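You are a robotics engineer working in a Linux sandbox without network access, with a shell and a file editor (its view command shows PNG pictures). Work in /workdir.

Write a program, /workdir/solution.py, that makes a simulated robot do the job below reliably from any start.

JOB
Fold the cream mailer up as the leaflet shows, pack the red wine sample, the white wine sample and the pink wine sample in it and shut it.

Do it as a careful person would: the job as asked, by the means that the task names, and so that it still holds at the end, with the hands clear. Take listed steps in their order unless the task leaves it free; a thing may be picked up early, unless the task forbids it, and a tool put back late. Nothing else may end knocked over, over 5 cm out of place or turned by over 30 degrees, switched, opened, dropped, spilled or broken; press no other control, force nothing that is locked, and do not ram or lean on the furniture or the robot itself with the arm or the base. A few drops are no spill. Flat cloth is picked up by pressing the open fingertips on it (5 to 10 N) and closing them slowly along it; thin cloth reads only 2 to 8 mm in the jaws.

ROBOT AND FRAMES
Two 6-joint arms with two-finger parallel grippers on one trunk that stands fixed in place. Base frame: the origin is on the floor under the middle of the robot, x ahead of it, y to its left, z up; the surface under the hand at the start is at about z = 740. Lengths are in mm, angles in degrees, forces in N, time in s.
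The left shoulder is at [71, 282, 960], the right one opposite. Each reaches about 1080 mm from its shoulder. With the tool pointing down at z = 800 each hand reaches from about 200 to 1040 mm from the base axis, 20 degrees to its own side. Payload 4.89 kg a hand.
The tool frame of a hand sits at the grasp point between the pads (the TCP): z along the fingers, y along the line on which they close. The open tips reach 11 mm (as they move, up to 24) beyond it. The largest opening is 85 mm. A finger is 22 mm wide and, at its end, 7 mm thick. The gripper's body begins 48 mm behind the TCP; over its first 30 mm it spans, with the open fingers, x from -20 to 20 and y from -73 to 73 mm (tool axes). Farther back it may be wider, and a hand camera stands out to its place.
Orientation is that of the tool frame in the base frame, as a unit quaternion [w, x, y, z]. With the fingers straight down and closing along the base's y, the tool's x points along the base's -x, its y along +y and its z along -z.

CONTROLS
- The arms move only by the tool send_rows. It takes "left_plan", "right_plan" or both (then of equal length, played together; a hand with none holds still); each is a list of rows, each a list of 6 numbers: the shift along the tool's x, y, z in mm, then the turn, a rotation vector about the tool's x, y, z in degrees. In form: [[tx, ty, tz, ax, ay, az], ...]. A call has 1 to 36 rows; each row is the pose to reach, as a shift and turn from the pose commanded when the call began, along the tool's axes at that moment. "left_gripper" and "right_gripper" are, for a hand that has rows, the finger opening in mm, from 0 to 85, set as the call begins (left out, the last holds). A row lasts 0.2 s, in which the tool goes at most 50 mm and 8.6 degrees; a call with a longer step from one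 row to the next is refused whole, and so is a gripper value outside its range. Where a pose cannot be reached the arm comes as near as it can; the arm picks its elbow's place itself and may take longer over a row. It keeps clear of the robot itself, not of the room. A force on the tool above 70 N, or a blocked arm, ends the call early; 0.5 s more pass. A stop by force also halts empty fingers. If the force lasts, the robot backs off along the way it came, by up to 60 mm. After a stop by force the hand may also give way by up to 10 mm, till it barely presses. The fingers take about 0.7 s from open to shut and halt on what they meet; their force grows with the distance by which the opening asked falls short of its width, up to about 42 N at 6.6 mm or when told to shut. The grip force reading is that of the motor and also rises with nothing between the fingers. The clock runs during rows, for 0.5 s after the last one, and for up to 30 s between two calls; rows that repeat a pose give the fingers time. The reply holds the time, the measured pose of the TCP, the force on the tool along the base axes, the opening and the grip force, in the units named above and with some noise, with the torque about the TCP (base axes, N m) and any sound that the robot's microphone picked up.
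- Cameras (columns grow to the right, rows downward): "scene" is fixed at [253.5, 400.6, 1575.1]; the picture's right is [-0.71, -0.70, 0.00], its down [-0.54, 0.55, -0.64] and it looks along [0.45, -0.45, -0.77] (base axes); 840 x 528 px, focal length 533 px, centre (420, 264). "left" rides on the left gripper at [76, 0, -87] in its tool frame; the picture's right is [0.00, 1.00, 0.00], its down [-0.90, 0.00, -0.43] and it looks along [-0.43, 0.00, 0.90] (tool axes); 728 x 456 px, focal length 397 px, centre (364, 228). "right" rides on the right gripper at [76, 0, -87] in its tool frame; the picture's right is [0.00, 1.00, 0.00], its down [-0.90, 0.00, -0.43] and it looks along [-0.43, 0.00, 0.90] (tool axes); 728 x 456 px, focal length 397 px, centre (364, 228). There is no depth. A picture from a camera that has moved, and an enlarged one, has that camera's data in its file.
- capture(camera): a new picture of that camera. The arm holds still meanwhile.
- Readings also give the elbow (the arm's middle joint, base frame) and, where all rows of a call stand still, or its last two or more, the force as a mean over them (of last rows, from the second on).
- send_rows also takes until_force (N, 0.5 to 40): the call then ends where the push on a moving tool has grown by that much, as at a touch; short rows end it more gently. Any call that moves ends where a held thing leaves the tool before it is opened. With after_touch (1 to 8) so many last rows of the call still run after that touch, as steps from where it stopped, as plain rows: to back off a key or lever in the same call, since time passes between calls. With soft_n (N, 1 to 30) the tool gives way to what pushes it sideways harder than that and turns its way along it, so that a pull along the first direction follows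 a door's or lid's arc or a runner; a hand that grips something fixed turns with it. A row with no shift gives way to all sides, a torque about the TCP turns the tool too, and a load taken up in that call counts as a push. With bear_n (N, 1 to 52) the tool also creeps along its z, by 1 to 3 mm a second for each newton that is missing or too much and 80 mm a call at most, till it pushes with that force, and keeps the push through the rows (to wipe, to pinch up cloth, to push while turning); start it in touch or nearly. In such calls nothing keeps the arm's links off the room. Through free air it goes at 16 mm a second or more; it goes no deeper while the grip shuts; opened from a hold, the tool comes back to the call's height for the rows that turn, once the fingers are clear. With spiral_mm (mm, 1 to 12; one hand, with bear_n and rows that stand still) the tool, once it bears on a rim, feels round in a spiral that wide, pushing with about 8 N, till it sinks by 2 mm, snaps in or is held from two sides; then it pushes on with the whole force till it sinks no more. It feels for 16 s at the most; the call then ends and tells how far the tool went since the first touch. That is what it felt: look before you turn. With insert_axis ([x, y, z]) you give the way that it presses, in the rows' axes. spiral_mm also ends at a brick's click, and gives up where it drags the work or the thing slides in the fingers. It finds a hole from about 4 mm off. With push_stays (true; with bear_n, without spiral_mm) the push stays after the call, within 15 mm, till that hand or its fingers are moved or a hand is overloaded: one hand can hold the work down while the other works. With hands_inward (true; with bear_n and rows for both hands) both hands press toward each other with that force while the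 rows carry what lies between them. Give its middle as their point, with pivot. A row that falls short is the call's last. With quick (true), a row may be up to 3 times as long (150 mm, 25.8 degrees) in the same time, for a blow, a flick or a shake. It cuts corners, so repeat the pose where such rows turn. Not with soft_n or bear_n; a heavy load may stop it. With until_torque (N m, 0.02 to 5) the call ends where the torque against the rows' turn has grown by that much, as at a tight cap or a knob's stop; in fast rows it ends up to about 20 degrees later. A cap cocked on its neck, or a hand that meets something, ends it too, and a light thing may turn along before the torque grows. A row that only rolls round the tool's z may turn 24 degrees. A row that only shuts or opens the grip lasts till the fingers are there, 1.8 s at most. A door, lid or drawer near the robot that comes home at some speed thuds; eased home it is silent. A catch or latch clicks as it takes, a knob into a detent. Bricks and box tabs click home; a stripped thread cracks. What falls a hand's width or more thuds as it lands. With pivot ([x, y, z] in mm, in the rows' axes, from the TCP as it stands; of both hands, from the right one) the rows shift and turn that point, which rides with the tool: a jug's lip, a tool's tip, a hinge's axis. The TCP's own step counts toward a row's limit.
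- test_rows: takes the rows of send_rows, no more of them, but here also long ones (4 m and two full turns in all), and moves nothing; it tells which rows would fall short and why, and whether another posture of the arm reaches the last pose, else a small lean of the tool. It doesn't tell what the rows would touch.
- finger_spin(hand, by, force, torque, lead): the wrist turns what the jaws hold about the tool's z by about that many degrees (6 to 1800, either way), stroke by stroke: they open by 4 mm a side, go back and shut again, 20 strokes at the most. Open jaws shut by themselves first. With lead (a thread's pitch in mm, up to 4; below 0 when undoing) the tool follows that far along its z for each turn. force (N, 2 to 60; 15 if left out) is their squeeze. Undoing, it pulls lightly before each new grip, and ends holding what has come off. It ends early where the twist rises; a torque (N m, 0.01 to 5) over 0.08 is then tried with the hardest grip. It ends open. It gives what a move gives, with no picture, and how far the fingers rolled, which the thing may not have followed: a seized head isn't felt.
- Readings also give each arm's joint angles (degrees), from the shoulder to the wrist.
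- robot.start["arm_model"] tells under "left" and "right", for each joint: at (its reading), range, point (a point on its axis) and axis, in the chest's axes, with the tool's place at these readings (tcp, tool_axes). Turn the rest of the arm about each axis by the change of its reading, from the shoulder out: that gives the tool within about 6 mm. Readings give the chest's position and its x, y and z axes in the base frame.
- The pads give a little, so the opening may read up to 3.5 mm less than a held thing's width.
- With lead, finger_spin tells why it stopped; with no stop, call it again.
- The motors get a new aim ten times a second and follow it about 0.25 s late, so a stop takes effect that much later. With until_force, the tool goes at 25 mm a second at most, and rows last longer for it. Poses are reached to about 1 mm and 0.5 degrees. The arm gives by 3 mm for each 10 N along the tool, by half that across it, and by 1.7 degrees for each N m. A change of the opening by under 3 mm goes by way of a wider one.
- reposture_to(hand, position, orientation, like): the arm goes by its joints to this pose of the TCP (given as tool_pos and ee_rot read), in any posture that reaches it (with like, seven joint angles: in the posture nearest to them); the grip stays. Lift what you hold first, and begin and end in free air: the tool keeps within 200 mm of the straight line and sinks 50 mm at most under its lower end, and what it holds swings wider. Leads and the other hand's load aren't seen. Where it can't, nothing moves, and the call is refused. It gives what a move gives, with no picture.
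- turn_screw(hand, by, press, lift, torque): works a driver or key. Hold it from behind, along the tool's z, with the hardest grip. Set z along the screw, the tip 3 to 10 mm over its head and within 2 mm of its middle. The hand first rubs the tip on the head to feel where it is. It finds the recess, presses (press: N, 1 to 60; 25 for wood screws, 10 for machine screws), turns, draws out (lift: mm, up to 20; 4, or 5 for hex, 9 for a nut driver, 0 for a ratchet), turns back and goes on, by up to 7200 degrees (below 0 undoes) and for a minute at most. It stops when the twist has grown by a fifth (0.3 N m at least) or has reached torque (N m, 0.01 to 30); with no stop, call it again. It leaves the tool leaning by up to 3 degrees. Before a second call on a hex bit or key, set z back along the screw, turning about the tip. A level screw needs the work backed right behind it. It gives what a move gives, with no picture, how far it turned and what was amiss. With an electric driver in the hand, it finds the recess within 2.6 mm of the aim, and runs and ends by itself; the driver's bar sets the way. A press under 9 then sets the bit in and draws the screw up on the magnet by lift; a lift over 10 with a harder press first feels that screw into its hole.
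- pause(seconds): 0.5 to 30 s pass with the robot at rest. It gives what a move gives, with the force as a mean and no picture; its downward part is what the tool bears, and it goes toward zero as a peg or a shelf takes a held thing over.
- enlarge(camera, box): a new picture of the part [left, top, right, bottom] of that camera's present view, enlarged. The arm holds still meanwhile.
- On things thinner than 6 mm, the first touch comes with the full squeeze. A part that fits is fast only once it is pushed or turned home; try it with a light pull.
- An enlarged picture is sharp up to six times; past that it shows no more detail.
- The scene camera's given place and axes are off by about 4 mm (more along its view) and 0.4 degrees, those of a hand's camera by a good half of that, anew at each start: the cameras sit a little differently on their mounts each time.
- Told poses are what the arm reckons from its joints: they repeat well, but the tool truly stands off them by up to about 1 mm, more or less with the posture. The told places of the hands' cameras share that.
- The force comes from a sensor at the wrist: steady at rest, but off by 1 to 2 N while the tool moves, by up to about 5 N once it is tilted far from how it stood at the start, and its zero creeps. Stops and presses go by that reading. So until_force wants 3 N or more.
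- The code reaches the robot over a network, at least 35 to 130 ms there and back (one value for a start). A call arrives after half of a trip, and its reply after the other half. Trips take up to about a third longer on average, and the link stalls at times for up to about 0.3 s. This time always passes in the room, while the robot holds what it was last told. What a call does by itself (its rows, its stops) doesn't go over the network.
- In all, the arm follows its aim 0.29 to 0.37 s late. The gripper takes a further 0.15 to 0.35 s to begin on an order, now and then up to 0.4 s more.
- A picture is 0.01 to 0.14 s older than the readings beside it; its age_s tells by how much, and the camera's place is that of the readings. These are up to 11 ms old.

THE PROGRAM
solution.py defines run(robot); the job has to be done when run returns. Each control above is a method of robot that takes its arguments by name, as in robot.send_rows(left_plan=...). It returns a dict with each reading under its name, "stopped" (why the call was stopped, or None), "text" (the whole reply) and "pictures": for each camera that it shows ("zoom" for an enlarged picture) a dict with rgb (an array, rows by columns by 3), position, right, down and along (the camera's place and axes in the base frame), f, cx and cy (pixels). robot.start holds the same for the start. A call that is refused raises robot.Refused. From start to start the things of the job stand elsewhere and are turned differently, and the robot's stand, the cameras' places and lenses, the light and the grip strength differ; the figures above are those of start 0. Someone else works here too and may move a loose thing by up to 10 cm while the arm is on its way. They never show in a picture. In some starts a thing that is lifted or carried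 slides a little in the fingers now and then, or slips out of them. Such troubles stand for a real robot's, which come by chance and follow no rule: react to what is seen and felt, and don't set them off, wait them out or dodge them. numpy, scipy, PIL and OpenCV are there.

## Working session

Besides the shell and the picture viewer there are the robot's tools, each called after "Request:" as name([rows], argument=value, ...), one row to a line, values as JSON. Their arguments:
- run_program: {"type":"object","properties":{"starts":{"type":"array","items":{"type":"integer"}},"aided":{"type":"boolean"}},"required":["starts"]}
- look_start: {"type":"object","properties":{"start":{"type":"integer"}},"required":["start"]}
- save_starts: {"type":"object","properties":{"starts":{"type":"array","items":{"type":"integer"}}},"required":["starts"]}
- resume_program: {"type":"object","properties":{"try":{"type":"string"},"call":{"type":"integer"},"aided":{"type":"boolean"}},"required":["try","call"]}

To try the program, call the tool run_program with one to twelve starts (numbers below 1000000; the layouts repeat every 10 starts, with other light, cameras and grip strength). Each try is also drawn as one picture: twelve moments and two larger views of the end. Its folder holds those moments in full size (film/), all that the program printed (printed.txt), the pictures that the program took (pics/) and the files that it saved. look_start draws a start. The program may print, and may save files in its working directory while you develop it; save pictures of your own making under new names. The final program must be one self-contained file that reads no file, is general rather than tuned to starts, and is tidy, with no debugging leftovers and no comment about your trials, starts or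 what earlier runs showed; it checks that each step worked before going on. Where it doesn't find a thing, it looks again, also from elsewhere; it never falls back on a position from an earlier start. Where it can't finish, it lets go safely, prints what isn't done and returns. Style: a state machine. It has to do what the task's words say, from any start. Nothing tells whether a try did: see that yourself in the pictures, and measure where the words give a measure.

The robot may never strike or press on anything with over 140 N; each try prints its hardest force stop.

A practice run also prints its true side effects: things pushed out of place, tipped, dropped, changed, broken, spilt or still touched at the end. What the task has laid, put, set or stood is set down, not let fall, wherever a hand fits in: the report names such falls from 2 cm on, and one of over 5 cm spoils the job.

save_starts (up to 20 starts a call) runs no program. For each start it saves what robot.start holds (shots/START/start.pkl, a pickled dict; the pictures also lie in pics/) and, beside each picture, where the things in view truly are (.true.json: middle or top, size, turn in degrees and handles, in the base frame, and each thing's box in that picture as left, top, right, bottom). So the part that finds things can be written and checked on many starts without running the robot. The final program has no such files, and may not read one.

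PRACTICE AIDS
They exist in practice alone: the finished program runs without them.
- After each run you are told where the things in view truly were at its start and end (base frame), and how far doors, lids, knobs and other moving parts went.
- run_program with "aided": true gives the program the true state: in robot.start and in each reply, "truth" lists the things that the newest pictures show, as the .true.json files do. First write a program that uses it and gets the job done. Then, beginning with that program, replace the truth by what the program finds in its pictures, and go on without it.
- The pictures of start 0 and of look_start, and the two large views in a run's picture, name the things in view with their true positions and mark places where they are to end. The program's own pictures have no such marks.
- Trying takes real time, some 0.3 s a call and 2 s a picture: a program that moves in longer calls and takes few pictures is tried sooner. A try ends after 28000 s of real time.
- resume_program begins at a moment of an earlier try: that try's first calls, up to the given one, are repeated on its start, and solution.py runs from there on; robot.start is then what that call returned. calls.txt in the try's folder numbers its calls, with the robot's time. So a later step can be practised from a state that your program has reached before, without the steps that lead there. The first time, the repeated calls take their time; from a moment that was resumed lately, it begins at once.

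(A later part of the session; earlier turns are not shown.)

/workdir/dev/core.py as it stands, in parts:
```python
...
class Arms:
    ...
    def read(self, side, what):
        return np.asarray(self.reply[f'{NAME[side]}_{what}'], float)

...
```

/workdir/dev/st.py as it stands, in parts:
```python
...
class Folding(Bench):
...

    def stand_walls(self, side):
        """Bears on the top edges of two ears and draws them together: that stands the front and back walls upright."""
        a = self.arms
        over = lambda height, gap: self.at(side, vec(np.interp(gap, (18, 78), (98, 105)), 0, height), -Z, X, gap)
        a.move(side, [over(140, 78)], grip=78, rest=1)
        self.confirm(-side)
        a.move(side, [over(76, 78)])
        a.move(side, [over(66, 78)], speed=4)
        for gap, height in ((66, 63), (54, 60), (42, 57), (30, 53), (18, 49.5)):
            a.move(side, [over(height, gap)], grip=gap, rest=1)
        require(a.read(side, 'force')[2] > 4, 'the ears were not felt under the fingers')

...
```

```bash
cd /workdir/dev; sed -n '/== fold_wings/,$p' ../runs/045_start21/trace.txt | cut -c1-330 | head -90
```

```text
#276 == fold_wings (977 s real)
#277 t=491 hold_lid | l[-189.9  -29.7  310.9] F[-0.3 -0.4 -0.8] g0.0 | r*[ 55.5  66.2 269.2] F[ 0.1 -1.4 -0.9] g44.8 
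#279 t=492 hold_lid | l[-190.3  -29.7  310.9] F[ 0.8  0.7 -0.6] g0.0 | r*[ 21.7  64.  200.7] F[ 0.6 -1.2 -0.3] g44.8 
#280 t=494 hold_lid | l[-190.3  -29.7  310.9] F[ 0.5  0.8 -0.8] g0.0 | r*[ 20.1  64.4 198.7] F[ 1.3 -0.9 -0.3] g2.8 
#281 t=498 wing | l*[-128.    89.3  137.2] F[ 0.1  0.2 -1.2] g0.0 | r[ 20.   64.4 198.7] F[-0.6 -2.  -0.2] g2.8 
#282 t=503 wing | l*[-49.7  40.5 132.1] F[-0.6 -1.1 -0.6] g0.0 | r[ 20.   64.2 198.9] F[ 1.7 -1.2 -0.7] g2.8 
#283 t=506 wing | l*[-250.3  -20.9  200.5] F[-0.1  0.6 -1.2] g0.0 | r[ 19.7  64.  199.1] F[ 0.9 -1.  -1.5] g2.8 
#284 t=508 wing | l[-249.9  -20.7  200.5] F[-0.1  0.4 -1.1] g0.0 | r*[ 20.9  64.1 201.2] F[ 0.3 -0.9 -0.5] g44.8 
#285 t=509 wing | l[-250.   -20.4  200.9] F[-0.1  0.7 -0.8] g0.0 | r*[154.6  66.4 299.6] F[ 0.9 -2.4 -1.5] g44.8 
#286 t=512 observe | l*[-190.7  -30.1  311.1] F[ 0.3  0.1 -0.9] g0.0 | r*[189.6 -30.1 309.8] F[ 0.7 -1.2 -0.7] g0.0 
#288 observe s364 2.2s box [689.9 -50.9] -89.4 err [-1.1  0.1] 0.6 bw=88/89 fw=93/91 lbe=90/90 lfe=90/90 liw=97/88 low=88/90 lw=80/86 lwt=83/91 rbe=90/90 rfe=90/90 riw=97/85 row=90/90 rwt=83/94
#289 t=516 hold_lid | l*[-55.4  67.1 270.4] F[ 0.2  0.1 -0.6] g45.2 | r[189.3 -30.7 309.9] F[ 1.  -0.3 -0.1] g0.0 
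#291 t=517 hold_lid | l*[-21.8  64.2 203.6] F[ 0.9 -0.8 -0.5] g45.2 | r[189.2 -30.7 309.9] F[ 0.4 -0.9  0.5] g0.0 
#292 t=519 hold_lid | l*[-20.3  64.4 201.2] F[ 0.9 -0.2 -0.1] g2.8 | r[189.3 -30.6 309.8] F[ 0.6 -0.8  0.1] g0.0 
#293 t=522 wing | l[-20.4  64.4 201.2] F[ 0.6  0.4 -0.9] g2.8 | r*[128.   90.  135.6] F[ 2. -2. -1.] g0.0 
#294 t=527 wing | l[-20.4  64.5 201.2] F[-0.8  0.5 -1.3] g2.8 | r*[ 48.9  41.6 131.3] F[ 0.9 -3.2 -1.7] g0.0 
#295 t=530 wing | l[-20.3  64.4 201.2] F[ 0.1 -0.1 -1.3] g2.8 | r*[250.1 -19.9 199.7] F[ 0.3 -1.8 -1.1] g0.0 
#296 t=532 wing | l*[-21.6  64.5 203.2] F[ 0.5 -0.2 -1.5] g44.8 | r[249.8 -19.9 199.5] F[ 0.3 -1.1 -0.7] g0.0 
#297 t=534 wing | l*[-155.3   66.9  301. ] F[ 0.3  0.1 -1.1] g44.8 | r[249.8 -19.9 199.5] F[ 0.5 -2.1 -0.3] g0.0 
#298 t=536 observe | l*[-191.   -28.4  310.7] F[ 0.9  0.5 -1. ] g0.0 | r*[190.  -30.9 309.7] F[ 0.5 -0.6 -1.2] g0.0 
#300 observe s367 1.2s box [689.3 -50.3] -89.7 err [-0.7  0.7] 0.3 bw=88/89 fw=93/91 lbe=90/90 lfe=90/90 liw=97/88 low=88/90 lw=80/86 lwt=83/91 rbe=90/90 rfe=90/90 riw=97/85 row=90/90 rw=84/88 rwt=83/94
#300 == fold_tuck_flap (1089 s real)
#301 t=540 hold_lid | l*[-54.9  65.  270.8] F[ 0.2 -0.3 -0.7] g44.8 | r[190.6 -29.9 310.2] F[ 0.4 -0.7  0. ] g0.0 
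#303 t=541 hold_lid | l*[-21.8  63.  203.3] F[-0.5 -0.1 -0.5] g44.8 | r[190.4 -29.9 310.2] F[ 0.6 -1.3 -0.7] g0.0 
#304 t=542 hold_lid | l*[-20.7  63.2 201. ] F[ 0.   0.5 -0.2] g2.8 | r[190.4 -29.7 310.1] F[ 0.7 -0.6 -0.9] g0.0 
#305 t=546 back_box | l[-20.2  63.5 200.8] F[ 1.2 -0.  -0.7] g2.8 | r*[21.3 85.7 44.8] F[ 1.6 -2.4 -0.3] g0.0 
#306 t=547 back_box | l[-20.3  63.5 200.8] F[ 0.1  0.1 -1.1] g2.8 | r*[21.6 72.7 45.2] F[ 2.  -2.  -0.8] g0.0 
#307 t=552 crease_flap | l*[-20.   28.9 177.2] F[ 0.1  0.8 -1.1] g3.2 | r[21.7 72.6 44.9] F[ 1.9 -2.8  0.2] g0.0 ['the left forearm leant on something, up to 24 N', 'stops so far: 1', 'stopped in row 21 (left hand): the arm was blocked (forearm on something outside); the commanded pose is now the measured one']
#307 !! SETBACK a move was stopped: stopped in row 21 (left hand): the arm was blocked (forearm on something outside); the commanded pose is now the measured one ['fold', 'crease_flap', 'move', 'play']
#308 t=554 withdraw | l*[-20.5  28.  177.5] F[0.7 1.2 0.4] g34.4 | r[21.6 72.5 45. ] F[ 2.1 -2.6 -0.3] g0.0 ['stops so far: 1']
#309 t=556 withdraw | l*[-60.3 -40.1 165.8] F[ 0.6  1.5 -1.7] g34.0 | r[21.6 72.5 45. ] F[ 2.  -2.4  0. ] g0.0 ['stops so far: 1']
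#310 t=558 withdraw | l*[-60.9 -41.3 303.5] F[ 0.1  1.3 -1.8] g34.0 | r[21.6 72.6 44.9] F[ 1.6 -2.6 -0.7] g0.0 ['stops so far: 1']
#311 t=559 withdraw | l[-60.8 -41.2 303.5] F[-0.1  1.4 -1.4] g34.0 | r*[ 84.3 102.3  84.9] F[ 1.1 -2.1 -0.2] g0.0 ['stops so far: 1']
#312 t=562 withdraw | l[-60.9 -40.9 303.4] F[ 0.2  1.3 -2.1] g34.0 | r*[ 84.9 102.2 287.3] F[ 1.6 -3.1 -1.3] g0.0 ['stops so far: 1']
#313 t=565 observe | l*[-189.8  -29.8  310.6] F[ 0.8 -0.1 -0.4] g0.0 | r*[190.  -31.8 310. ] F[-0.1 -0.3 -1.1] g0.0 ['stops so far: 1']
#315 observe s372 1.7s box [676.7 -35.5] -89.5 err [-0.3  0.5] -0.5 bw=89/90 fw=93/91 lbe=90/90 lfe=90/90 liw=97/88 low=88/90 lw=80/86 lwt=83/91 rbe=90/90 rfe=90/90 riw=97/85 row=90/90 rw=84/87 rwt=83/94 tf=25/47
#315 == fold_tuck_flap (1150 s real)
#316 t=570 hold_lid | l*[-55.9  60.4 270.4] F[-0.5 -0.4 -1.3] g44.8 | r[203.8 -19.7 310. ] F[-0.1 -1.  -0.4] g0.0 ['stops so far: 1']
#318 t=571 hold_lid | l*[-22.7  60.7 203.2] F[-0.  -0.1  0.3] g44.8 | r[204.  -20.  310.3] F[ 0.2 -1.7 -0.4] g0.0 ['stops so far: 1']
#319 t=573 hold_lid | l*[-20.4  60.  200.8] F[ 0.7 -0.2 -0.8] g0.0 | r[204.  -19.7 310. ] F[-0.1 -1.2 -0.6] g0.0 ['stops so far: 1']
#319 !! SETBACK the tuck flap is not in the fingers ['fold', 'crease_flap', 'hold_lid']
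#320 t=575 withdraw | l*[-60.6  60.6 269.6] F[ 0.1  0.4 -1.2] g0.0 | r[204.  -19.6 309.9] F[-0.1 -1.1 -1.4] g0.0 ['stops so far: 1']
#321 t=576 withdraw | l*[-60.6  60.9 279. ] F[-0.3  0.4 -0.9] g0.0 | r[204.  -19.7 310. ] F[ 0.5 -1.1 -1. ] g0.0 ['stops so far: 1']
#322 t=577 observe | l*[-190.   -29.7  310.4] F[ 0.3 -0.2 -0.9] g0.0 | r*[189.2 -31.8 309.9] F[ 0.5 -0.1 -0.1] g0.0 ['stops so far: 1']
#324 observe s369 1.1s box [677.  -35.2] -89.4 err [-0.   0.8] -0.4 bw=91/90 fw=93/91 lbe=90/90 lfe=90/90 liw=97/88 low=89/90 lw=80/86 lwt=83/91 rbe=90/90 rfe=90/90 riw=97/85 row=91/90 rw=84/87 rwt=83/94 tf=48/47
#324 == fold_tuck_flap (1169 s real)
#324 == shut_lid (1169 s real)
#325 t=581 close_lid | l*[ -1.7  61.8 262.6] F[ 0.8 -0.7 -1.5] g36.0 | r[189.8 -32.1 309.9] F[ 0.5 -1.6 -0.2] g0.0 ['stops so far: 1']
#327 t=586 back_box | l[ -1.2  61.8 262.4] F[ 0.7  0.2 -1.1] g36.0 | r*[22.7 84.3 44.9] F[ 1.4 -2.8  0.2] g0.0 ['stops so far: 1']
#328 t=588 back_box | l[ -1.2  61.8 262.5] F[ 0.9 -0.  -1.1] g36.0 | r*[21.4 70.9 46. ] F[ 2.3 -2.6 -0.3] g0.0 ['stops so far: 1']
#329 t=590 close_lid | l*[ -0.2  61.1 212.7] F[ 1.1 -0.2 -0.7] g36.0 | r[21.5 70.9 46. ] F[ 1.9 -3.1 -0.2] g0.0 ['stops so far: 1']
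#330 t=592 close_lid | l*[  0.2  16.8 159.9] F[ 0.4 -1.8  5.7] g36.8 | r[21.5 70.7 46.1] F[ 1.4 -3.  -0.3] g0.0 ['stops so far: 1']
#331 t=596 close_lid | l*[ -0.1 -39.   86.1] F[-1.3 -7.3  5.5] g37.2 | r[22.3 73.1 45.7] F[ 2.2  3.4 -1. ] g0.0 ['stops so far: 1']
#332 t=598 close_lid | l*[ -0.1 -41.2  96.6] F[ 1.  -0.9  0.5] g36.0 | r[21.3 71.2 45. ] F[ 1.4 -2.7 -1.1] g0.0 ['stops so far: 1']
#333 t=602 close_lid | l*[  0.1 -50.9  73.9] F[0.8 2.  8.5] g36.8 | r[21.4 71.2 45.2] F[ 2.1 -2.5 -1. ] g0.0 ['stops so far: 1']
#334 t=603 close_lid | l*[ -0.4 -52.2  81.9] F[ 0.6 -0.5 -0.1] g36.0 | r[21.4 71.3 45. ] F[ 2.3 -2.7 -0.9] g0.0 ['stops so far: 1']
#335 t=605 close_lid | l*[ -0.2 -52.8 201.2] F[ 0.3 -0.6 -0.9] g36.0 | r*[186.3  94.5  88.2] F[ 1.6 -2.4 -0.4] g0.0 ['stops so far: 1']
#336 t=608 observe | l*[-189.7  -29.   310.1] F[-0.1  0.1 -1.6] g0.0 | r*[189.1 -32.4 310.2] F[ 0.9 -0.8 -0.5] g0.0 ['stops so far: 1']
#338 observe s222 1.9s box [675.  -35.9] -90.2 err [-1.   0.1] -0.2 bw=89/91 fw=93/91 lbe=90/90 lfe=90/90 lid=54/50 liw=97/88 low=89/90 lw=80/88 lwt=83/91 rbe=90/90 rfe=90/90 riw=97/85 row=88/90 rw=84/88 rwt=83/94 tf=88/46
#338 !! SETBACK the lid does not stay shut []
#339 t=611 observe | l*[-189.9  -31.7  310.2] F[ 0.9  0.6 -0.6] g0.0 | r*[189.7 -29.1 309.6] F[ 0.7 -1.3 -0.3] g0.0 ['stops so far: 1']
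#341 observe s250 0.7s box [674.1 -36.7] -90.4 err [-1.9 -0.7] -0.4 bw=88/91 fw=93/91 lbe=90/90 lfe=90/90 lid=54/50 liw=97/88 low=85/90 lw=80/88 lwt=83/91 rbe=90/90 rfe=90/90 riw=97/85 row=86/90 rw=84/88 rwt=83/94 tf=95/46
#341 == shut_lid (1231 s real)
#342 t=614 close_lid | l*[ -0.3 -38.8 173.6] F[ 0.6  0.5 -0.8] g36.0 | r[188.9 -28.1 309.6] F[ 0.5 -0.6 -0.4] g0.0 ['stops so far: 1']
#344 t=618 back_box | l[ -0.6 -38.7 173.7] F[ 1.   0.5 -0.8] g36.0 | r*[21.4 86.5 45.1] F[ 2.  -2.5 -0.8] g0.0 ['stops so far: 1']
#345 t=619 back_box | l[ -0.3 -38.7 173.7] F[ 0.6 -0.3 -1.5] g36.0 | r*[21.1 74.  45.5] F[ 2.  -2.4 -1. ] g0.0 ['stops so far: 1']
#346 t=620 close_lid | l*[ -0.  -38.9 124. ] F[ 0.8 -0.5 -0.3] g36.0 | r[21.1 74.  45.5] F[ 2.4 -2.3 -0.7] g0.0 ['stops so far: 1']
#347 t=622 close_lid | l*[ -0.2 -20.8 119. ] F[ 1.1 -4.7  1.6] g37.2 | r[21.3 75.5 46.1] F[ 1.3  1.4 -1. ] g0.0 ['stops so far: 1']
#348 t=624 close_lid | l*[  0.4 -35.2  86. ] F[-0.1 -7.1  3.8] g37.2 | r[22.1 76.3 45.9] F[ 3.2  4.8 -0.7] g0.0 ['stops so far: 1']
#349 t=626 close_lid | l*[ -0.3 -37.6  96.5] F[ 0.3 -0.6  0.7] g36.0 | r[21.  73.9 45.6] F[ 1.6 -2.6 -0.3] g0.0 ['stops so far: 1']
#350 t=630 close_lid | l*[ -0.5 -47.   73.6] F[-0.4  2.4  7.8] g37.2 | r[21.1 73.9 45.7] F[ 1.  -2.5 -1.1] g0.0 ['stops so far: 1']
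#351 t=631 close_lid | l*[ -0.2 -48.5  81.7] F[ 0.3  0.2 -0.1] g36.0 | r[21.1 74.  45.6] F[ 1.5 -2.4 -0.5] g0.0 ['stops so far: 1']
#352 t=633 close_lid | l*[ -0.2 -49.3 201.6] F[ 0.5 -0.8 -1. ] g36.0 | r*[186.5  97.9  87.9] F[ 1.8 -2.4 -0.6] g0.0 ['stops so far: 1']
#353 t=636 observe | l*[-189.6  -32.5  310.5] F[ 1.3  0.9 -1.5] g0.0 | r*[189.9 -29.6 309.5] F[ 0.6 -0.8 -1.4] g0.0 ['stops so far: 1']
#355 observe s281 1.7s box [677.  -36.8] -91.3 err [-1.   0.2] -0.3 bw=90/91 fw=93/91 lbe=90/90 lfe=90/90 lid=54/53 liw=97/88 low=88/90 lw=80/88 lwt=83/91 rbe=90/90 rfe=90/90 riw=97/85 row=88/90 rw=84/88 rwt=83/94 tf=99/46
#355 !! SETBACK the lid does not stay shut []
#356 t=639 observe | l*[-188.8  -35.1  310.4] F[ 1.2  0.6 -1.9] g0.0 | r*[190.5 -26.4 309.3] F[ 0.5 -0.7 -0.5] g0.0 ['stops so far: 1']
#358 observe s275 0.8s box [677.2 -36.5] -91.2 err [-0.8  0.5] -0.2 bw=90/91 fw=93/91 lbe=90/90 lfe=90/90 lid=54/53 liw=97/88 low=89/90 lw=80/88 lwt=83/91 rbe=90/90 rfe=90/90 riw=97/85 row=89/90 rw=84/88 rwt=83/94 tf=100/46
#358 == shut_lid (1287 s real)
#359 t=642 close_lid | l*[  0.4 -42.7 168.9] F[ 0.8 -0.1 -1. ] g36.0 | r[190.2 -27.  309.6] F[ 0.6 -0.4 -0.5] g0.0 ['stops so far: 1']
#361 t=645 back_box | l[ -0.4 -42.5 168.4] F[ 1.1  0.3 -1. ] g36.0 | r*[21.6 85.1 45. ] F[ 2.  -2.  -0.4] g0.0 ['stops so far: 1']
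#362 t=647 back_box | l[ -0.1 -42.3 168.5] F[ 0.6  0.5 -1.4] g36.0 | r*[21.5 71.7 45.2] F[ 1.6 -1.4 -0.9] g0.0 ['stops so far: 1']
#363 t=648 close_lid | l*[  0.1 -42.9 118.7] F[ 0.8 -1.  -0.3] g36.0 | r[21.5 71.7 45.3] F[ 1.8 -1.8 -0.5] g0.0 ['stops so far: 1']
#364 t=650 close_lid | l*[ -0.3 -23.5 118.8] F[-1.  -5.   1.6] g37.2 | r[22.3 73.  45.5] F[ 1.9  2.2 -0.7] g0.0 ['stops so far: 1']
#365 t=652 close_lid | l*[ -0.5 -38.   85. ] F[-0.8 -5.9  2.8] g37.2 | r[22.4 73.9 45.9] F[ 2.7  4.4 -0.9] g0.0 ['stops so far: 1']
#366 t=654 close_lid | l*[  0.2 -39.9  96.6] F[ 1.4 -0.4  0.2] g36.0 | r[21.8 71.9 45.7] F[ 1.8 -2.6 -1.3] g0.0 ['stops so far: 1']
#367 t=658 close_lid | l*[ -0.4 -49.2  73.6] F[-0.2  2.   8.6] g37.2 | r[21.8 71.8 45.7] F[ 1.4 -3.  -1.4] g0.0 ['stops so far: 1']
#368 t=659 close_lid | l*[ -0.4 -51.2  81.7] F[0.4 0.3 0.1] g36.0 | r[21.8 71.9 45.6] F[ 1.9 -2.8 -1.3] g0.0 ['stops so far: 1']
#369 t=661 close_lid | l*[  0.  -51.9 201.6] F[ 0.2 -0.1 -1.5] g36.0 | r*[186.5  95.6  87.8] F[ 1.6 -3.  -0.8] g0.0 ['stops so far: 1']
#370 t=664 observe | l*[-189.5  -35.4  309.8] F[ 1.3  0.  -1.3] g0.0 | r*[189.5 -26.5 309.6] F[ 0.4 -0.1  0.2] g0.0 ['stops so far: 1']
```

```bash
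cd /workdir/dev; for s in 24 26; do sed -n '/== fold_tuck_flap/,$p' ../runs/045_start$s/trace.txt | grep -E "close_lid|observe s|crease" | sed -E 's/ (lbe|lfe|liw|rbe|rfe|riw|low|row|lwt|rwt)=[^ ]*//g' | cut -c1-200; echo; done; for s in 22 27 28; do grep "observe s" ../runs/045_start$s/trace.txt | tail -4 | sed -E 's/ (lbe|lfe|liw|rbe|rfe|riw|low|row|lwt|rwt)=[^ ]*//g'; done
```

```text
#318 t=576 crease_flap | l*[-19.7  33.3 177. ] F[2.6 1.2 4.4] g2.9 | r[21.7 75.1 45.4] F[-1.5 -0.9  2.9] g0.0 
#319 t=578 crease_flap | l*[-19.1  51.6 193.5] F[-1.   1.4  4.9] g2.9 | r[21.7 75.  45.4] F[-2.  -0.8  2.8] g0.0 
#320 t=581 crease_flap | l*[-19.7  50.7 194.3] F[0.  0.8 0.5] g34.8 | r[21.8 75.1 45.3] F[-2.  -1.   2.6] g0.0 
#321 t=584 crease_flap | l*[-153.8    2.9  269.6] F[0.7 1.5 1.3] g34.8 | r*[186.2  98.9  86.8] F[-2.1 -0.8  2.4] g0.0 
#324 observe s362 1.4s box [691.4  18.8] -89.3 err [-0.6 -0.2] 0.7 bw=88/88 fw=91/90 lw=86/87 rw=86/86 tf=48/47
#325 t=590 close_lid | l*[  1.1  73.  263. ] F[-1.1 -0.3 -0.3] g36.0 | r[188.3 -35.8 309. ] F[ 0.1 -1.2  0.3] g0.0 
#329 t=597 close_lid | l*[  1.   72.9 212.5] F[-0.4 -0.6  1.1] g36.0 | r[22.2 74.5 45.4] F[-1.8 -1.   3.1] g0.0 
#330 t=599 close_lid | l*[  0.9  24.8 161.8] F[-0.8 -1.6  7.7] g36.4 | r[22.2 74.5 45.6] F[-1.8 -1.1  2.9] g0.0 
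#331 t=604 close_lid | l*[  1.2 -34.4 100.9] F[-2.5 -5.6 34.3] g42.8 | r[21.9 72.9 46.3] F[-2.4 -0.8  3.1] g0.0 
#332 t=606 close_lid | l*[  1.6 -38.2  91.7] F[-0.5 -0.9  2.1] g49.6 | r[22.7 75.5 45.6] F[-1.8 -0.9  3. ] g0.0 ['stopped in row 5 (left hand): the held thing left the tool; the commanded pose is now 
#333 t=607 close_lid | l*[ -0.9 -38.   95.5] F[-1.6 -1.3  2.4] g35.5 | r*[20.7 72.6 45.4] F[-1.3 -0.5  2.9] g0.0 
#334 t=611 close_lid | l*[ -0.9 -46.8  73.5] F[-3.3  3.8 11.9] g36.8 | r[20.9 72.6 45.8] F[-1.9 -1.6  2.9] g0.0 
#335 t=612 close_lid | l*[ -0.8 -50.2  80.2] F[-1.  -0.4  1.4] g35.5 | r[20.9 72.7 45.7] F[-1.5 -1.2  2.7] g0.0 
#336 t=615 close_lid | l*[ -0.4 -50.4 199.8] F[-0.6 -0.2 -0.1] g35.5 | r*[185.1  96.1  88.5] F[-1.8 -1.1  3. ] g0.0 
#339 observe s180 2.5s box [688.5  20.1] -89.8 err [-0.5  1.1] 1.2 bw=88/91 fw=91/85 lid=54/51 lw=86/88 rw=86/88 tf=81/46
#342 observe s205 0.9s box [686.9  21.7] -89.8 err [-2.1  2.7] 1.2 bw=89/91 fw=91/85 lid=54/51 lw=86/88 rw=86/88 tf=96/46
#343 t=624 close_lid | l*[  0.3 -41.1 171.9] F[-0.8  0.2  0.7] g36.0 | r[189.8 -29.9 310.1] F[ 0.5 -0.6  0.5] g0.0 
#347 t=632 close_lid | l*[ -0.1 -41.1 121.4] F[-0.4 -1.3  0.9] g36.0 | r[20.3 72.4 46. ] F[-2.2 -0.6  2.9] g0.0 
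#348 t=634 close_lid | l*[ -0.9 -21.7 117.8] F[-2.1 -5.1  2.9] g36.4 | r[20.8 72.9 46.1] F[-1.7  2.9  2.9] g0.0 
#349 t=637 close_lid | l*[ -0.6 -34.9  83.9] F[-1.1 -3.6  2.3] g36.4 | r[21.1 73.  46.3] F[-1.3  2.5  2.9] g0.0 
#350 t=639 close_lid | l*[ -0.7 -39.   94.1] F[-1.  -0.3  0.5] g36.0 | r[20.6 72.3 45.7] F[-1.6 -0.7  2.9] g0.0 
#351 t=642 close_lid | l*[ -0.7 -50.   69. ] F[-0.6 -0.6  1.9] g36.0 | r[20.5 72.2 45.7] F[-2.3 -0.8  2.8] g0.0 
#352 t=644 close_lid | l*[ -0.6 -49.9  80.1] F[ 0.1 -0.2 -0.2] g36.0 | r[20.5 72.2 45.7] F[-2.  -1.1  2.7] g0.0 
#353 t=646 close_lid | l*[ -0.1 -50.5 199.8] F[-0.2 -0.8 -0.2] g36.0 | r*[186.5  96.1  87.6] F[-2.5 -1.1  2.8] g0.0 
#356 observe s350 1.9s box [689.1  21.6] -90.6 err [-0.9  2.6] 0.4 bw=90/91 fw=88/85 lid=94/91 lw=86/89 rw=86/89 tf=85/89

#286 t=524 crease_flap | l*[-18.7  32.5 176.2] F[1.6 0.3 3.5] g3.2 | r[21.1 73.8 43.6] F[ 0.6  0.8 -0.7] g0.0 
#287 t=526 crease_flap | l*[-17.6  51.  193.5] F[ 2.6 -0.5  4.5] g2.9 | r[21.1 73.5 43.8] F[ 1.1 -1.  -0.2] g0.0 
#288 t=529 crease_flap | l*[-18.2  49.9 194.2] F[ 0.9 -0.1  0.1] g34.7 | r[21.1 73.7 43.6] F[ 1.6 -1.3  0. ] g0.0 
#289 t=531 crease_flap | l*[-152.4    1.8  270.3] F[ 1.  -0.1 -0.1] g34.7 | r*[186.5  97.6  85.6] F[ 2.3 -0.9 -1.3] g0.0 
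#292 observe s426 2.3s box [692.5  19.2] -90.1 err [ 0.5 -0.8] -0.1 bw=88/88 fw=91/90 lw=84/87 rw=84/86 tf=48/47
#293 t=538 close_lid | l*[  2.7  72.1 262.6] F[ 0.1  0.4 -0.1] g36.0 | r[189.1 -31.  308.5] F[-0.6  0.5  1.2] g0.0 
#297 t=544 close_lid | l*[  1.8  72.9 212.2] F[ 0.3 -0.2  0.3] g36.0 | r[21.3 72.7 43.7] F[ 1.4 -0.8 -0.5] g0.0 
#298 t=546 close_lid | l*[  2.2  24.9 161.8] F[ 0.7 -0.8  7.2] g36.4 | r[21.4 72.7 43.9] F[ 1.1 -0.7 -0.2] g0.0 
#299 t=552 close_lid | l*[  1.7 -34.5  99.4] F[-1.2 -5.  31.3] g44.8 | r[21.4 72.2 44.3] F[ 1.2 -0.9  0.4] g0.0 
#300 t=553 close_lid | l*[  2.9 -39.5  90.1] F[ 0.8 -1.9  2.7] g34.0 | r[22.2 74.5 45.5] F[ 1.1 -0.8  1.3] g0.0 ['stopped in row 6 (left hand): the held thing left the tool; the commanded pose is now 
#301 t=554 close_lid | l*[ -0.9 -37.   95.7] F[-0.7  0.5  1.9] g36.0 | r*[21.7 73.  44.3] F[ 1.2 -1.   0.3] g0.0 
#302 t=558 close_lid | l*[ -0.9 -46.   73.1] F[-0.5  4.  10.1] g37.3 | r[21.7 73.  44.4] F[ 1.5 -0.7 -0.3] g0.0 
#303 t=559 close_lid | l*[ -0.7 -48.3  80.6] F[-0.4 -0.   1. ] g36.0 | r[21.7 73.1 44.3] F[ 1.8 -1.5 -0.2] g0.0 
#304 t=561 close_lid | l*[ -0.7 -48.8 200. ] F[-0.2  0.9 -0.6] g36.0 | r*[186.7  97.   86. ] F[ 0.7 -1.2  0.4] g0.0 
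#307 observe s193 2.9s box [690.4  19.6] -90.7 err [-0.6 -0.4] 0.3 bw=89/91 fw=91/85 lid=54/51 lw=84/88 rw=84/88 tf=81/46
#310 observe s247 0.9s box [688.4  19.4] -90.8 err [-2.6 -0.6] 0.2 bw=88/91 fw=91/85 lid=54/51 lw=84/88 rw=84/88 tf=94/46
#311 t=571 close_lid | l*[ -0.9 -38.9 173.3] F[ 0.2  0.  -0.1] g36.0 | r[190.3 -24.7 308.5] F[-0.5  0.2  1.2] g0.0 
#315 t=577 close_lid | l*[ -0.4 -38.5 124. ] F[ 0.  -0.9  1. ] g36.0 | r[21.4 73.4 44.4] F[ 0.5 -1.1 -0.4] g0.0 
#316 t=579 close_lid | l*[ -1.  -19.4 117.7] F[-0.8 -5.7  2.4] g36.7 | r[22.  74.9 45.3] F[0.8 4.  0. ] g0.0 
#317 t=582 close_lid | l*[ -0.9 -33.2  83.7] F[-0.1 -4.3  1.3] g36.4 | r[22.2 74.9 45.4] F[2.2 3.3 0.1] g0.0 
#318 t=584 close_lid | l*[ -0.9 -36.6  95.2] F[ 0.1  0.2 -0.7] g36.0 | r[21.5 73.3 44.4] F[ 1.2 -0.9 -0.7] g0.0 
#319 t=587 close_lid | l*[ -1.2 -47.6  68.9] F[-0.1  0.3  2.1] g36.0 | r[21.5 73.3 44.4] F[ 1.  -1.1  0.1] g0.0 
#320 t=588 close_lid | l*[ -1.2 -47.7  79.8] F[ 0.1  0.3 -0.5] g36.0 | r[21.5 73.3 44.4] F[ 1.2 -1.  -0.1] g0.0 
#321 t=590 close_lid | l*[ -0.9 -48.7 200.1] F[-0.2  0.6 -0.2] g36.0 | r*[186.4  97.3  86.3] F[ 1.2 -0.6 -0.8] g0.0 
#324 observe s372 1.8s box [691.1  19.6] -91.4 err [ 0.1 -0.4] 0.6 bw=89/91 fw=85/85 lid=92/90 lw=84/89 rw=84/89 tf=82/89

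#361 observe s416 1.1s box [689.3  50.1] -90.0 err [-0.7  0.1] -0.0 bw=87/87 fw=92/91 lw=80/86 rw=84/86 tf=48/47
#376 observe s203 2.1s box [684.9  50.2] -91.0 err [-1.1  0.2] -0.0 bw=89/91 fw=92/85 lid=54/51 lw=80/88 rw=84/88 tf=80/45
#379 observe s271 1.2s box [683.3  50. ] -91.1 err [-2.7 -0. ] -0.1 bw=88/91 fw=92/85 lid=54/51 lw=80/88 rw=84/88 tf=46/45
#393 observe s360 2.0s box [684.4  49.5] -91.9 err [-0.6 -0.5] 0.1 bw=89/91 fw=85/85 lid=94/90 lw=80/89 rw=84/89 tf=82/89
#353 observe s411 1.2s box [697.1 -22. ] -88.7 err [-1.9 -0. ] 0.3 bw=87/87 fw=94/91 lw=82/85 rw=86/87 tf=48/47
#368 observe s209 1.8s box [692.4 -21.9] -88.2 err [-2.6  0.1] -0.2 bw=89/91 fw=94/85 lid=54/50 lw=82/88 rw=86/88 tf=80/45
#371 observe s248 0.8s box [691.1 -21.6] -88.4 err [-3.9  0.4] -0.4 bw=88/91 fw=94/85 lid=54/50 lw=82/88 rw=86/88 tf=45/45
#385 observe s382 1.7s box [693.2 -22.4] -89.2 err [-0.8 -0.4] -0.2 bw=89/91 fw=85/85 lid=92/90 lw=82/89 rw=86/89 tf=80/89
#314 observe s414 1.7s box [686.8  -0.2] -90.9 err [-1.2 -1.2] 0.1 bw=90/89 fw=94/91 lw=80/87 rw=84/86 tf=48/48
#329 observe s206 1.7s box [681.4  -0.9] -92.2 err [-1.6 -0.9] -0.2 bw=91/91 fw=94/85 lid=50/50 lw=80/88 rw=84/88 tf=84/46
#332 observe s227 0.9s box [681.3  -0.8] -92.2 err [-1.7 -0.8] -0.2 bw=92/91 fw=94/85 lid=50/50 lw=80/88 rw=84/88 tf=97/46
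#346 observe s265 1.7s box [679.4  -0.7] -93.4 err [-1.6 -0.7] -0.4 bw=92/91 fw=94/85 lid=90/91 lw=80/89 rw=84/89 tf=84/89
```

```bash
cd /workdir/dev; sed -n '/== raise_back_wall/,/== fetch_bottle/p' ../runs/045_start21/trace.txt | grep -E "observe s|stand_walls|!!|==|seat|carry|front_wall" | cut -c1-260
```

```text
#37 == raise_back_wall (118 s real)
#56 observe s164 1.7s box [634.3 -50.4] -90.1 err [0.3 1.6] -0.1 bw=64/63
#56 == raise_front_wall (211 s real)
#61 t=117 front_wall | l*[ -63.1 -141.2  -26.2] F[0.9 0.4 0. ] g0.0 | r[29.1 18.7  2.7] F[ 2.3 -7.6 26.3] g54.0 
#62 t=121 front_wall | l*[-53.4 -20.9  38.6] F[-0.5 -4.5  1.5] g0.0 | r[29.3 19.9  2.5] F[ 1.4 -2.7 24.6] g53.6 
#63 t=124 front_wall | l*[-147.2 -104.5  103.8] F[ 0.7  0.7 -0.7] g0.0 | r[29.3 20.   2.5] F[ 1.7 -2.7 25. ] g54.0 
#69 observe s156 1.3s box [636. -50.] -90.4 err [-0.  1.] -0.4 bw=63/62 fw=72/70
#69 == fold_ears (263 s real)
#85 observe s179 2.3s box [636.2 -49.6] -90.6 err [-0.8  1.4] -0.6 bw=60/59 fw=72/63 lbe=78/78 lfe=78/82
#101 observe s187 2.5s box [636.5 -50.1] -90.5 err [-0.5  0.9] -0.5 bw=58/57 fw=72/64 lbe=78/78 lfe=78/82 rbe=81/81 rfe=78/82
#101 == raise_outer_walls (404 s real)
#114 observe s203 2.1s box [636.6 -50.3] -90.4 err [-0.4  1.7] -0.4 bw=58/57 fw=72/64 lbe=78/78 lfe=78/82 rbe=81/81 rfe=78/82 row=44/44
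#127 observe s205 1.8s box [636.7 -50.3] -90.5 err [-1.3  0.7] -0.5 bw=58/57 fw=72/64 lbe=78/78 lfe=78/82 low=46/45 rbe=81/81 rfe=78/82 row=44/44
#127 == roll_inner_walls (512 s real)
#128 t=259 stand_walls | l[-190.4  -32.8  311.1] F[ 0.  -0.3 -0.4] g0.0 | r*[105.4   0.1 140. ] F[ 0.4 -0.6  0.1] g78.0 
#130 t=260 stand_walls | l[-190.   -32.9  311.2] F[-0.1 -0.3  0.3] g0.0 | r*[104.8  -0.5  76.1] F[ 0.8 -0.4  0.6] g78.0 
#131 t=261 stand_walls | l[-190.   -32.9  311.1] F[ 0.3  0.  -0.6] g0.0 | r*[105.5   0.7  68.8] F[ 1.2 -0.6  5. ] g79.2 
#132 t=263 stand_walls | l[-190.   -32.9  311.1] F[ 0.4  0.3 -0.3] g0.0 | r*[103.8   0.5  66.2] F[ 1.1 -0.5  6.1] g67.2 
#133 t=264 stand_walls | l[-189.9  -32.9  311.2] F[ 0.4 -0.1 -0.3] g0.0 | r*[102.8   0.6  62.5] F[ 0.2 -0.4  5.5] g54.5 
#134 t=266 stand_walls | l[-190.   -32.9  311.1] F[0.4 0.4 0.1] g0.0 | r*[101.2   0.2  59.3] F[ 1.1 -0.1  5. ] g42.4 
#135 t=268 stand_walls | l[-190.   -32.9  311.1] F[0.3 0.3 0. ] g0.0 | r*[99.4  0.6 55.5] F[ 1.2 -1.1  5.9] g31.2 
#136 t=269 stand_walls | l[-190.   -32.9  311.2] F[ 0.6  0.4 -0.4] g0.0 | r*[98.2  0.3 52.3] F[ 0.5 -0.4  4. ] g30.4 
#136 !! SETBACK the ears were not felt under the fingers ['stand_walls']
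#141 observe s210 1.2s box [637.1 -50.4] -90.4 err [-0.9  0.6] -0.4 bw=64/63 fw=72/70 lbe=78/78 lfe=78/82 low=40/45 rbe=81/81 rfe=78/82 row=44/44
#141 == roll_inner_walls (548 s real)
#142 t=278 stand_walls | l[-190.2  -32.6  310.5] F[ 1.   0.4 -1.4] g0.0 | r*[105.   -0.3 140. ] F[ 0.1 -0.2  0. ] g78.0 
#144 t=279 stand_walls | l[-189.7  -32.9  310.7] F[ 0.3  0.2 -0.7] g0.0 | r*[105.2  -0.9  76. ] F[ 0.4 -1.  -0.1] g78.0 
#145 t=280 stand_walls | l[-189.8  -32.9  310.6] F[ 0.7  0.  -0.6] g0.0 | r*[105.2   0.3  68. ] F[ 0.2 -0.6  3.7] g78.8 
#146 t=281 stand_walls | l[-189.7  -32.9  310.7] F[ 0.5 -0.1 -0.6] g0.0 | r*[104.1   0.5  65.9] F[ 1.5 -0.1  6.2] g66.4 
#147 t=282 stand_walls | l[-189.7  -32.9  310.6] F[ 0.4 -0.3 -0.3] g0.0 | r*[102.5   0.4  63. ] F[ 1.1 -0.5  7.1] g54.5 
#148 t=284 stand_walls | l[-189.7  -32.9  310.7] F[ 0.3  0.2 -0.2] g0.0 | r*[101.2   0.2  60.3] F[ 1.4 -0.2  6.6] g42.4 
#149 t=285 stand_walls | l[-189.8  -32.9  310.7] F[ 0.6 -0.1 -0.5] g0.0 | r*[99.4 -0.1 56.2] F[ 1.5 -0.6  6.8] g31.2 
#150 t=287 stand_walls | l[-189.8  -33.   310.7] F[ 0.9 -0.7 -0.4] g0.0 | r*[98.2  0.1 53. ] F[ 2.  -0.7  9.7] g17.6 
#171 observe s100 0.9s box [638.3 -49.2] -90.7 err [0.3 1.8] -0.7 bw=88/89 fw=84/91 lbe=90/90 lfe=90/90 liw=97/100 low=94/90 lwt=83/80 rbe=81/85 rfe=78/87 row=41/40
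#190 t=352 carry_box | l*[-99.6  50.   13.6] F[-4.8 -4.2 10.1] g9.2 | r*[101.6  53.6  14. ] F[ 6.1 -6.2 14.1] g9.2 
#190 == seat_tabs (744 s real)
#191 t=353 seat_walls | l*[-100.    -1.    10.4] F[ 0.5 -0.3 -0.1] g30.4 | r*[100.6  -0.3   9.6] F[0.4 0.3 0.2] g30.4 
#192 t=354 seat_walls | l*[-100.   -1.   86.] F[ 0.6  0.3 -0.5] g30.4 | r*[100.5  -0.4  83.8] F[ 0.6 -0.6 -0.6] g30.4 
#193 t=356 seat_walls | l*[-98.2  -0.8  73. ] F[ 0.3  0.1 -0.7] g0.0 | r*[98.2 -0.  71.5] F[-0.1  0.2 -0.6] g0.0 
#194 t=358 seat_walls | l*[-97.   -0.5  67.3] F[ 0.3 -5.8 21.9] g0.0 | r*[97.8  0.1 67.1] F[-0.5 -3.5 24.3] g0.0 
#195 t=360 seat_walls | l*[-98.   -0.5  72.7] F[ 0.4 -0.4 -0.1] g0.0 | r*[98.6 -0.3 71.2] F[0.4 0.2 0.1] g0.0 
#196 t=361 seat_walls | l*[-98.   -0.3 150.2] F[ 0.5  0.4 -0.9] g0.0 | r*[ 98.1  -0.5 148.8] F[ 0.8  0.1 -1. ] g0.0 
#199 observe s337 0.8s box [690.8 -50.6] -89.8 err [0.8 1.4] 0.2 bw=88/89 fw=92/91 lbe=90/90 lfe=90/90 liw=97/88 low=90/90 lwt=83/91 rbe=90/90 rfe=90/90 riw=97/85 row=91/90 rwt=83/94
#199 == fetch_bottle (767 s real)
```

View /workdir/runs/045_start21/film.png

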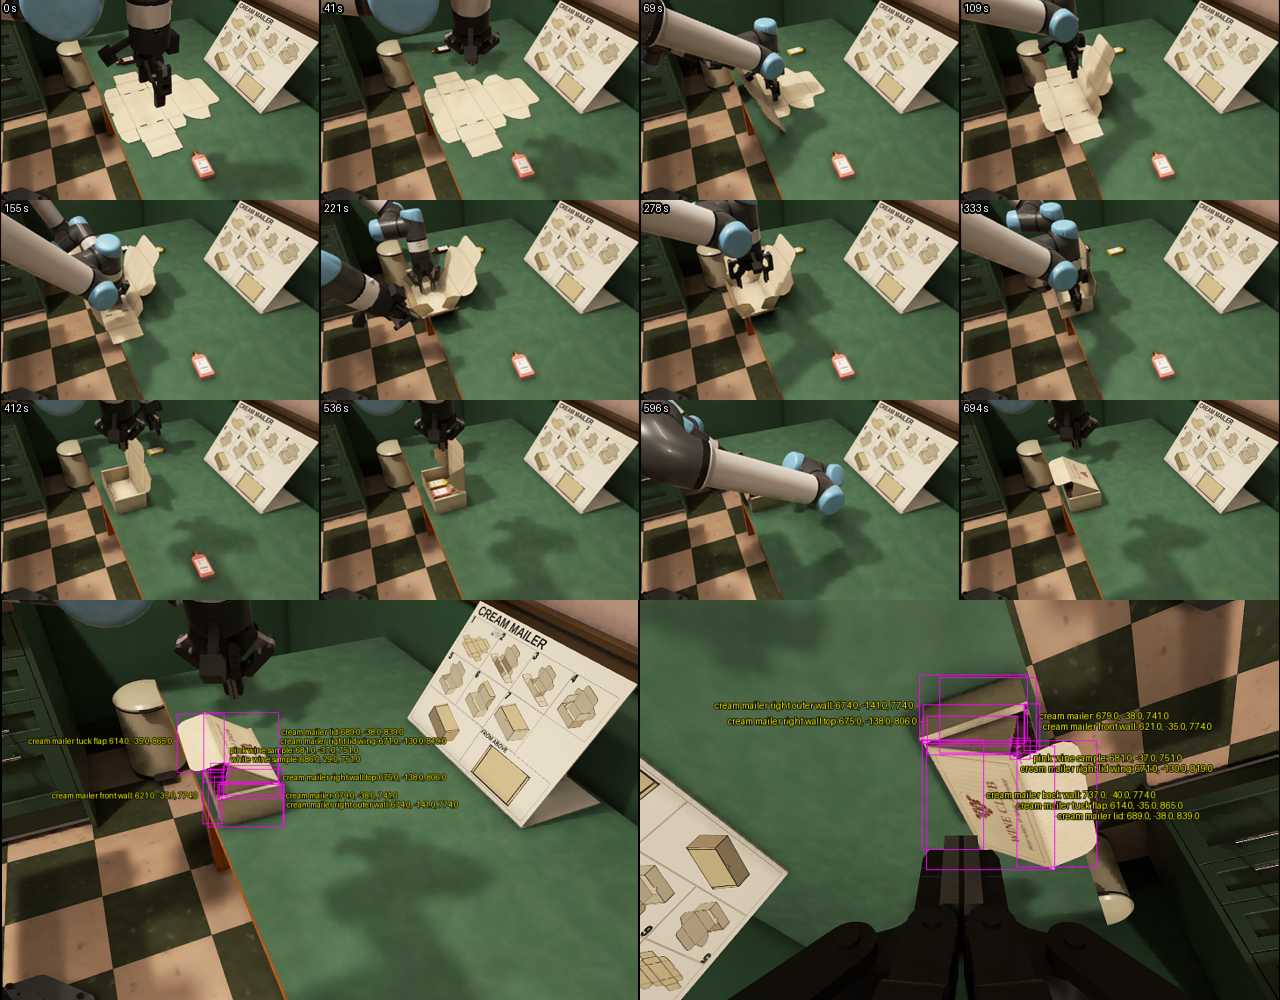

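```bash
cd /workdir/runs/045_start21; ls pics | grep scene; grep -n "^ *30[5-8]\b" calls.txt | cut -c1-300; tail -3 calls.txt | cut -c1-200
```

```text
000_scene.json
000_scene.png
198_scene.json
198_scene.png
200_scene.json
200_scene.png
202_scene.json
202_scene.png
220_scene.json
220_scene.png
222_scene.json
222_scene.png
224_scene.json
224_scene.png
305:305 546.1 s send_rows
306:306 547.3 s send_rows
307:307 552.3 s send_rows
308:308 554.3 s send_rows
387 694.0 s send_rows
388 694.1 s capture
389 694.1 s capture
```

```bash
cd /workdir/runs/045_start21; ls pics | grep png | tr '\n' ' '; ls film; grep -c capture calls.txt; python3 - <<'E'
import json
print(open('pics/198_scene.json').read()[:600])
E
```

```text
000_left.png 000_right.png 000_scene.png 002_left.png 003_right.png 005_left.png 006_right.png 009_left.png 010_right.png 015_left.png 018_left.png 031_left.png 032_right.png 034_left.png 035_right.png 044_left.png 045_right.png 070_left.png 071_right.png 074_left.png 087_left.png 088_right.png 090_left.png 107_left.png 108_right.png 110_right.png 126_left.png 127_right.png 129_right.png 141_left.png 142_right.png 145_left.png 156_left.png 157_right.png 159_left.png 171_left.png 172_right.png 175_left.png 198_scene.png 200_scene.png 202_scene.png 205_right.png 220_scene.png 222_scene.png 224_scene.png 233_left.png 234_right.png 240_left.png 242_left.png 248_left.png 249_right.png 262_left.png 263_right.png 269_left.png 271_left.png 277_left.png 278_right.png 291_left.png 292_right.png 297_right.png 300_right.png 306_right.png 307_left.png 316_left.png 317_right.png 319_left.png 329_left.png 330_right.png 332_right.png 342_left.png 343_right.png 345_right.png 358_left.png 359_right.png 361_right.png 367_left.png 368_right.png 370_right.png 382_left.png 383_right.png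 385_left.png 386_right.png 388_right.png 400_left.png 401_right.png 403_left.png 404_right.png 406_right.png 418_left.png 419_right.png 421_left.png 422_right.png 424_right.png 435_left.png 436_right.png 00_0s.png
01_41s.png
02_69s.png
03_109s.png
04_155s.png
05_221s.png
06_278s.png
07_333s.png
08_412s.png
09_536s.png
10_596s.png
11_694s.png
92
{"position": [497.4, -850.7, 1389.7], "right": [0.9161, -0.4009, 0.0], "down": [-0.2565, -0.5862, -0.7685], "along": [0.3081, 0.7041, -0.6398], "f": 681.6, "cx": 420.0, "cy": 264.0, "age_s": 0.085}
```

```bash
cd /workdir/dev; cat mock.py; ls ../runs/045_start21 ../shots 2>/dev/null | head -40
```

```text
"""kinematic stand-in for the robot with stubbed vision: mock.py layout [v]"""
import sys, os, numpy as np, traceback
sys.path.insert(0,'/workdir'); sys.path.insert(0,'/workdir/dev'); os.chdir('/tmp')
import model as M, solution as S
from scipy.spatial.transform import Rotation as Rot
import json
SH={'front wall':'fw','back wall':'bw','lid':'lid','tuck flap':'tf'}
for n in('left','right'):
    for a,b in(('front ear','fe'),('back ear','be'),('wing','lw'),('outer wall','ow'),('wall top','wt'),('inner wall','iw')): SH[f'{n} {a}']=n[0]+b
class Mock:
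    mock=True
    class Refused(Exception): pass
    def __init__(s,verbose=True):
        s.P={'left':M.T([700,330,990],M.frame(-M.Z,-M.X)),'right':M.T([590,-250,1040],M.frame(-M.Z,-M.X))}; s.g={'left':85,'right':85}
        s.t=0; s.n=0; s.verbose=verbose; s.q={h:M.ik(h,P)['q'] for h,P in s.P.items()}; s.start=s.reply(); s.job=None; s.log=[]
    def reply(s):
        r={'stopped':None,'text':'heard: click','time_s':s.t,'pictures':{}}
        for h,P in s.P.items():
            x,y,z,w=Rot.from_matrix(P[:3,:3]).as_quat()
            r.update({h+'_tool_pos':P[:3,3],h+'_ee_rot':[w,x,y,z],h+'_force':[0,0,16],h+'_finger_gap':s.g[h],h+'_finger_force':0})
        return r
    def pause(s,seconds): s.n+=1; return s.reply()
    def test_rows(s,**k):
        (h,rows),=k.items(); h=h[:-5]; s.n+=1
        K=[M.ik(h,s.P[h]@M.T(r[:3],Rot.from_rotvec(r[3:],degrees=True).as_matrix())) for r in rows]
        return {'text':'every row is in reach' if all(x and x['ok'] for x in K) else 'no'}
    def send_rows(s,**k):
        s.n+=1; P0=dict(s.P); hs=[h for h in P0 if h+'_plan' in k]; N=len(k[hs[0]+'_plan'])
        who=[fr.name for fr in traceback.extract_stack() if fr.name not in ('call','send','play','move','send_rows')][-1]
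        for h in hs:
            if h+'_gripper' in k:
                s.g[h]=k[h+'_gripper']
                if s.g[h]==0: s.g[h]={'lock_wall':9.3,'hold_lid':2.8,'pick':46}.get(who,0)
        W=dict(D=0,q5=90,q6=0,dq=0,gg=999,aa=999,tab=999,arm=999,q3=0,bot=999); bad=''; pan=(999,'')
        J=s.job; edge=J.edge or 606
        for i in range(N):
            for h in hs:
                r=k[h+'_plan'][i]; P=P0[h]@M.T(r[:3],Rot.from_rotvec(r[3:],degrees=True).as_matrix())
                d,a=M.dist(s.P[h],P)
                if d>50 or a>8.6: bad+=' STEP'
                s.P[h]=P; K=M.ik(h,P); q=K['q']
                if not K['ok']: bad+=f' UNREACH{i}'
                W['D']=max(W['D'],K['D']); W['q5']=min(W['q5'],q[4],180-q[4]); W['q6']=max(W['q6'],abs(q[5])); W['q3']=max(W['q3'],q[2]); W['dq']=max(W['dq'],abs(q-s.q[h]).max()); s.q[h]=q
                p=M.tf(P,np.vstack(M.gripper(s.g[h])[2:])); p=p[p[:,0]>edge-3]
                if len(p): W['tab']=min(W['tab'],p[:,2].min()-740)
                W['arm']=min(W['arm'],min([min(a[2],b[2])-r-740 for a,b,r in K['caps'] if max(a[0],b[0])+r>edge]+[999]))
                if who not in('pick','move_aside','release'):
                    if J.mailer and who not in('turn_blank','pull_blank','feel_table','lay') and J.lane is not None and abs(J.box[0,3]-edge)<90:
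                        G=M.tf(S.inv(J.goal())@P,M.gpts(s.g[h])[0][::3]); FOOT.append((who,G[G[:,2]<26]))
                    G=M.tf(P,M.gpts(s.g[h])[0][::7]); G=G[G[:,2]<800]
                    for b in J.bottles.values():
                        if len(G): W['bot']=min(W['bot'],np.linalg.norm(np.maximum(abs(S.apply(S.inv(b.place),G)-(0,0,8.5))-(23,48,8.5),0),axis=1).min())
            free=who in FREE or (i<N-1 and s.prev in('observe',) )
            if J.mailer and (free or i%3==0 or i==N-1):
                A={SH[n]:a for n,a in (s.future or J.mailer.angles).items()}
                R=M.check(J.box,{h:(s.P[h],s.g[h]) for h in s.P},A if free else None,quiet=True); W['gg']=min(W['gg'],R['gg']); W['aa']=min(W['aa'],R['aa'])
                if free: pan=min([pan]+[(v,f'{kk[0][0]}-{kk[1]}@{i}') for kk,v in R.items() if isinstance(kk,tuple) and kk[0] in hs and kk[1]!='base'])
        if 'bear_n' in k or 'until_force' in k:
            for h in hs:
                z=M.tf(s.P[h],np.vstack(M.gripper(s.g[h])))[:,2].min()
                if z<760: s.P[h]=M.T([0,0,(743 if 'bear_n' in k else 740)-z])@s.P[h]
        s.t+=N*.2+.6; s.prev=who
        s.log.append(dict(n=s.n,tag=who,B=J.mailer and J.box,A=J.mailer and {SH[n]:a for n,a in J.mailer.angles.items()},H={h:(s.P[h],s.g[h]) for h in s.P}))
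        warn=bad or W['D']>805 or W['q5']<15 or W['q6']>168 or W['dq']>20 or W['gg']<15 or W['aa']<15 or W['tab']<-1 or W['arm']<20 or pan[0]<10 or W['bot']<15
        if s.verbose or warn: print(f"  #{s.n} t={s.t:.0f} {who} {'+'.join(hs)} {N}rows",' '.join(f'{a}={b:.0f}' for a,b in W.items() if b!=999),f'{pan[1]}={pan[0]:.0f}' if pan[1] else '','<<<<'+bad if warn else '')
        return s.reply()
    prev=''; future=None
FOOT=[]
FREE=('observe','leave_box','let_go','overview','lay','back_box','flap_is_inside')
k=int(sys.argv[1]); FAR=int(os.environ.get('FAR',0))
T={t['name']:t for c in('left','right','scene') for t in json.load(open(f'/workdir/shots/{k}/pics/000_{c}.true.json'))['things']}
place=lambda t:S.pose((t['centre'][0]+FAR*(k!=5),t['centre'][1],740),S.turn(S.Z,t['yaw']))
class J(S.Job):
    def view(s,side): return None
    def confirm(s,*a): pass
    def slid(s,*a): return 0
    def survey(s):
        s.overview(); s.mailer=S.Thing(S.MAILER,place(T['cream mailer'])); s.edge=(654 if k==5 else 606)+FAR
        s.bottles={w:S.Thing(S.BOTTLE,place(T[w+' wine sample'])) for w in('red','white','pink')}
        P=S.Chart([]).points; s.room=P,(P[...,0]>s.edge+64)&(P[...,0]<1000)&(P[...,1]>-440)&(P[...,1]<590)
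        return 'make_room'
    def observe(s,sides=(-1,1)):
        r.future={**s.mailer.angles,**s.expected}; super().observe(sides); r.future=None
    def locate(s,views,expected): return s.mailer.changed(angles=expected)
    inside={}
    def lay(s,side,end,lean,way):
        super().lay(side,end,lean,way); s.inside[S.WINES[len(s.berths)]]=S.Thing(S.BOTTLE,s.box@S.pose((63*way,4,3)))
r=Mock(sys.argv[2:3]==['v']); job=r.job=J(r)
S.bottles_in=lambda *a:job.inside; S.scan=lambda t,v,n,A:t.changed(angles={n:90}); S.support=lambda *a:100; S.find_bottles=lambda *a:dict(job.bottles)
for n in 'make_room place_blank move_aside turn_blank shove raise_back_wall fold_wings shut_lid'.split():
    def wrap(n=n,f=getattr(J,n)):
        def g(s,*a):
            out=f(s,*a)
            if n in('move_aside','turn_blank','shove'): print(n,a[0] if n!='shove' else '',s.bottles[a[0]].place[:2,3] if n=='move_aside' else '','lane',s.lane)
            return out
        return g
    setattr(J,n,wrap())
if sys.argv[2:3]==['s']: J.raise_front_wall=lambda s:None
job.run(); print('layout',k,'lane',job.lane,'time',round(r.t),'calls',r.n)
import pickle; pickle.dump(r.log,open(f'/tmp/mock{k}.pkl','wb'))
pickle.dump(FOOT,open('/tmp/foot.pkl','wb'))
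../runs/045_start21:
calls.txt
film
film.png
log.pkl
pics
printed.txt
solution.py
trace.txt

../shots:
0
1
2
3
4
5
6
7
8
9
```

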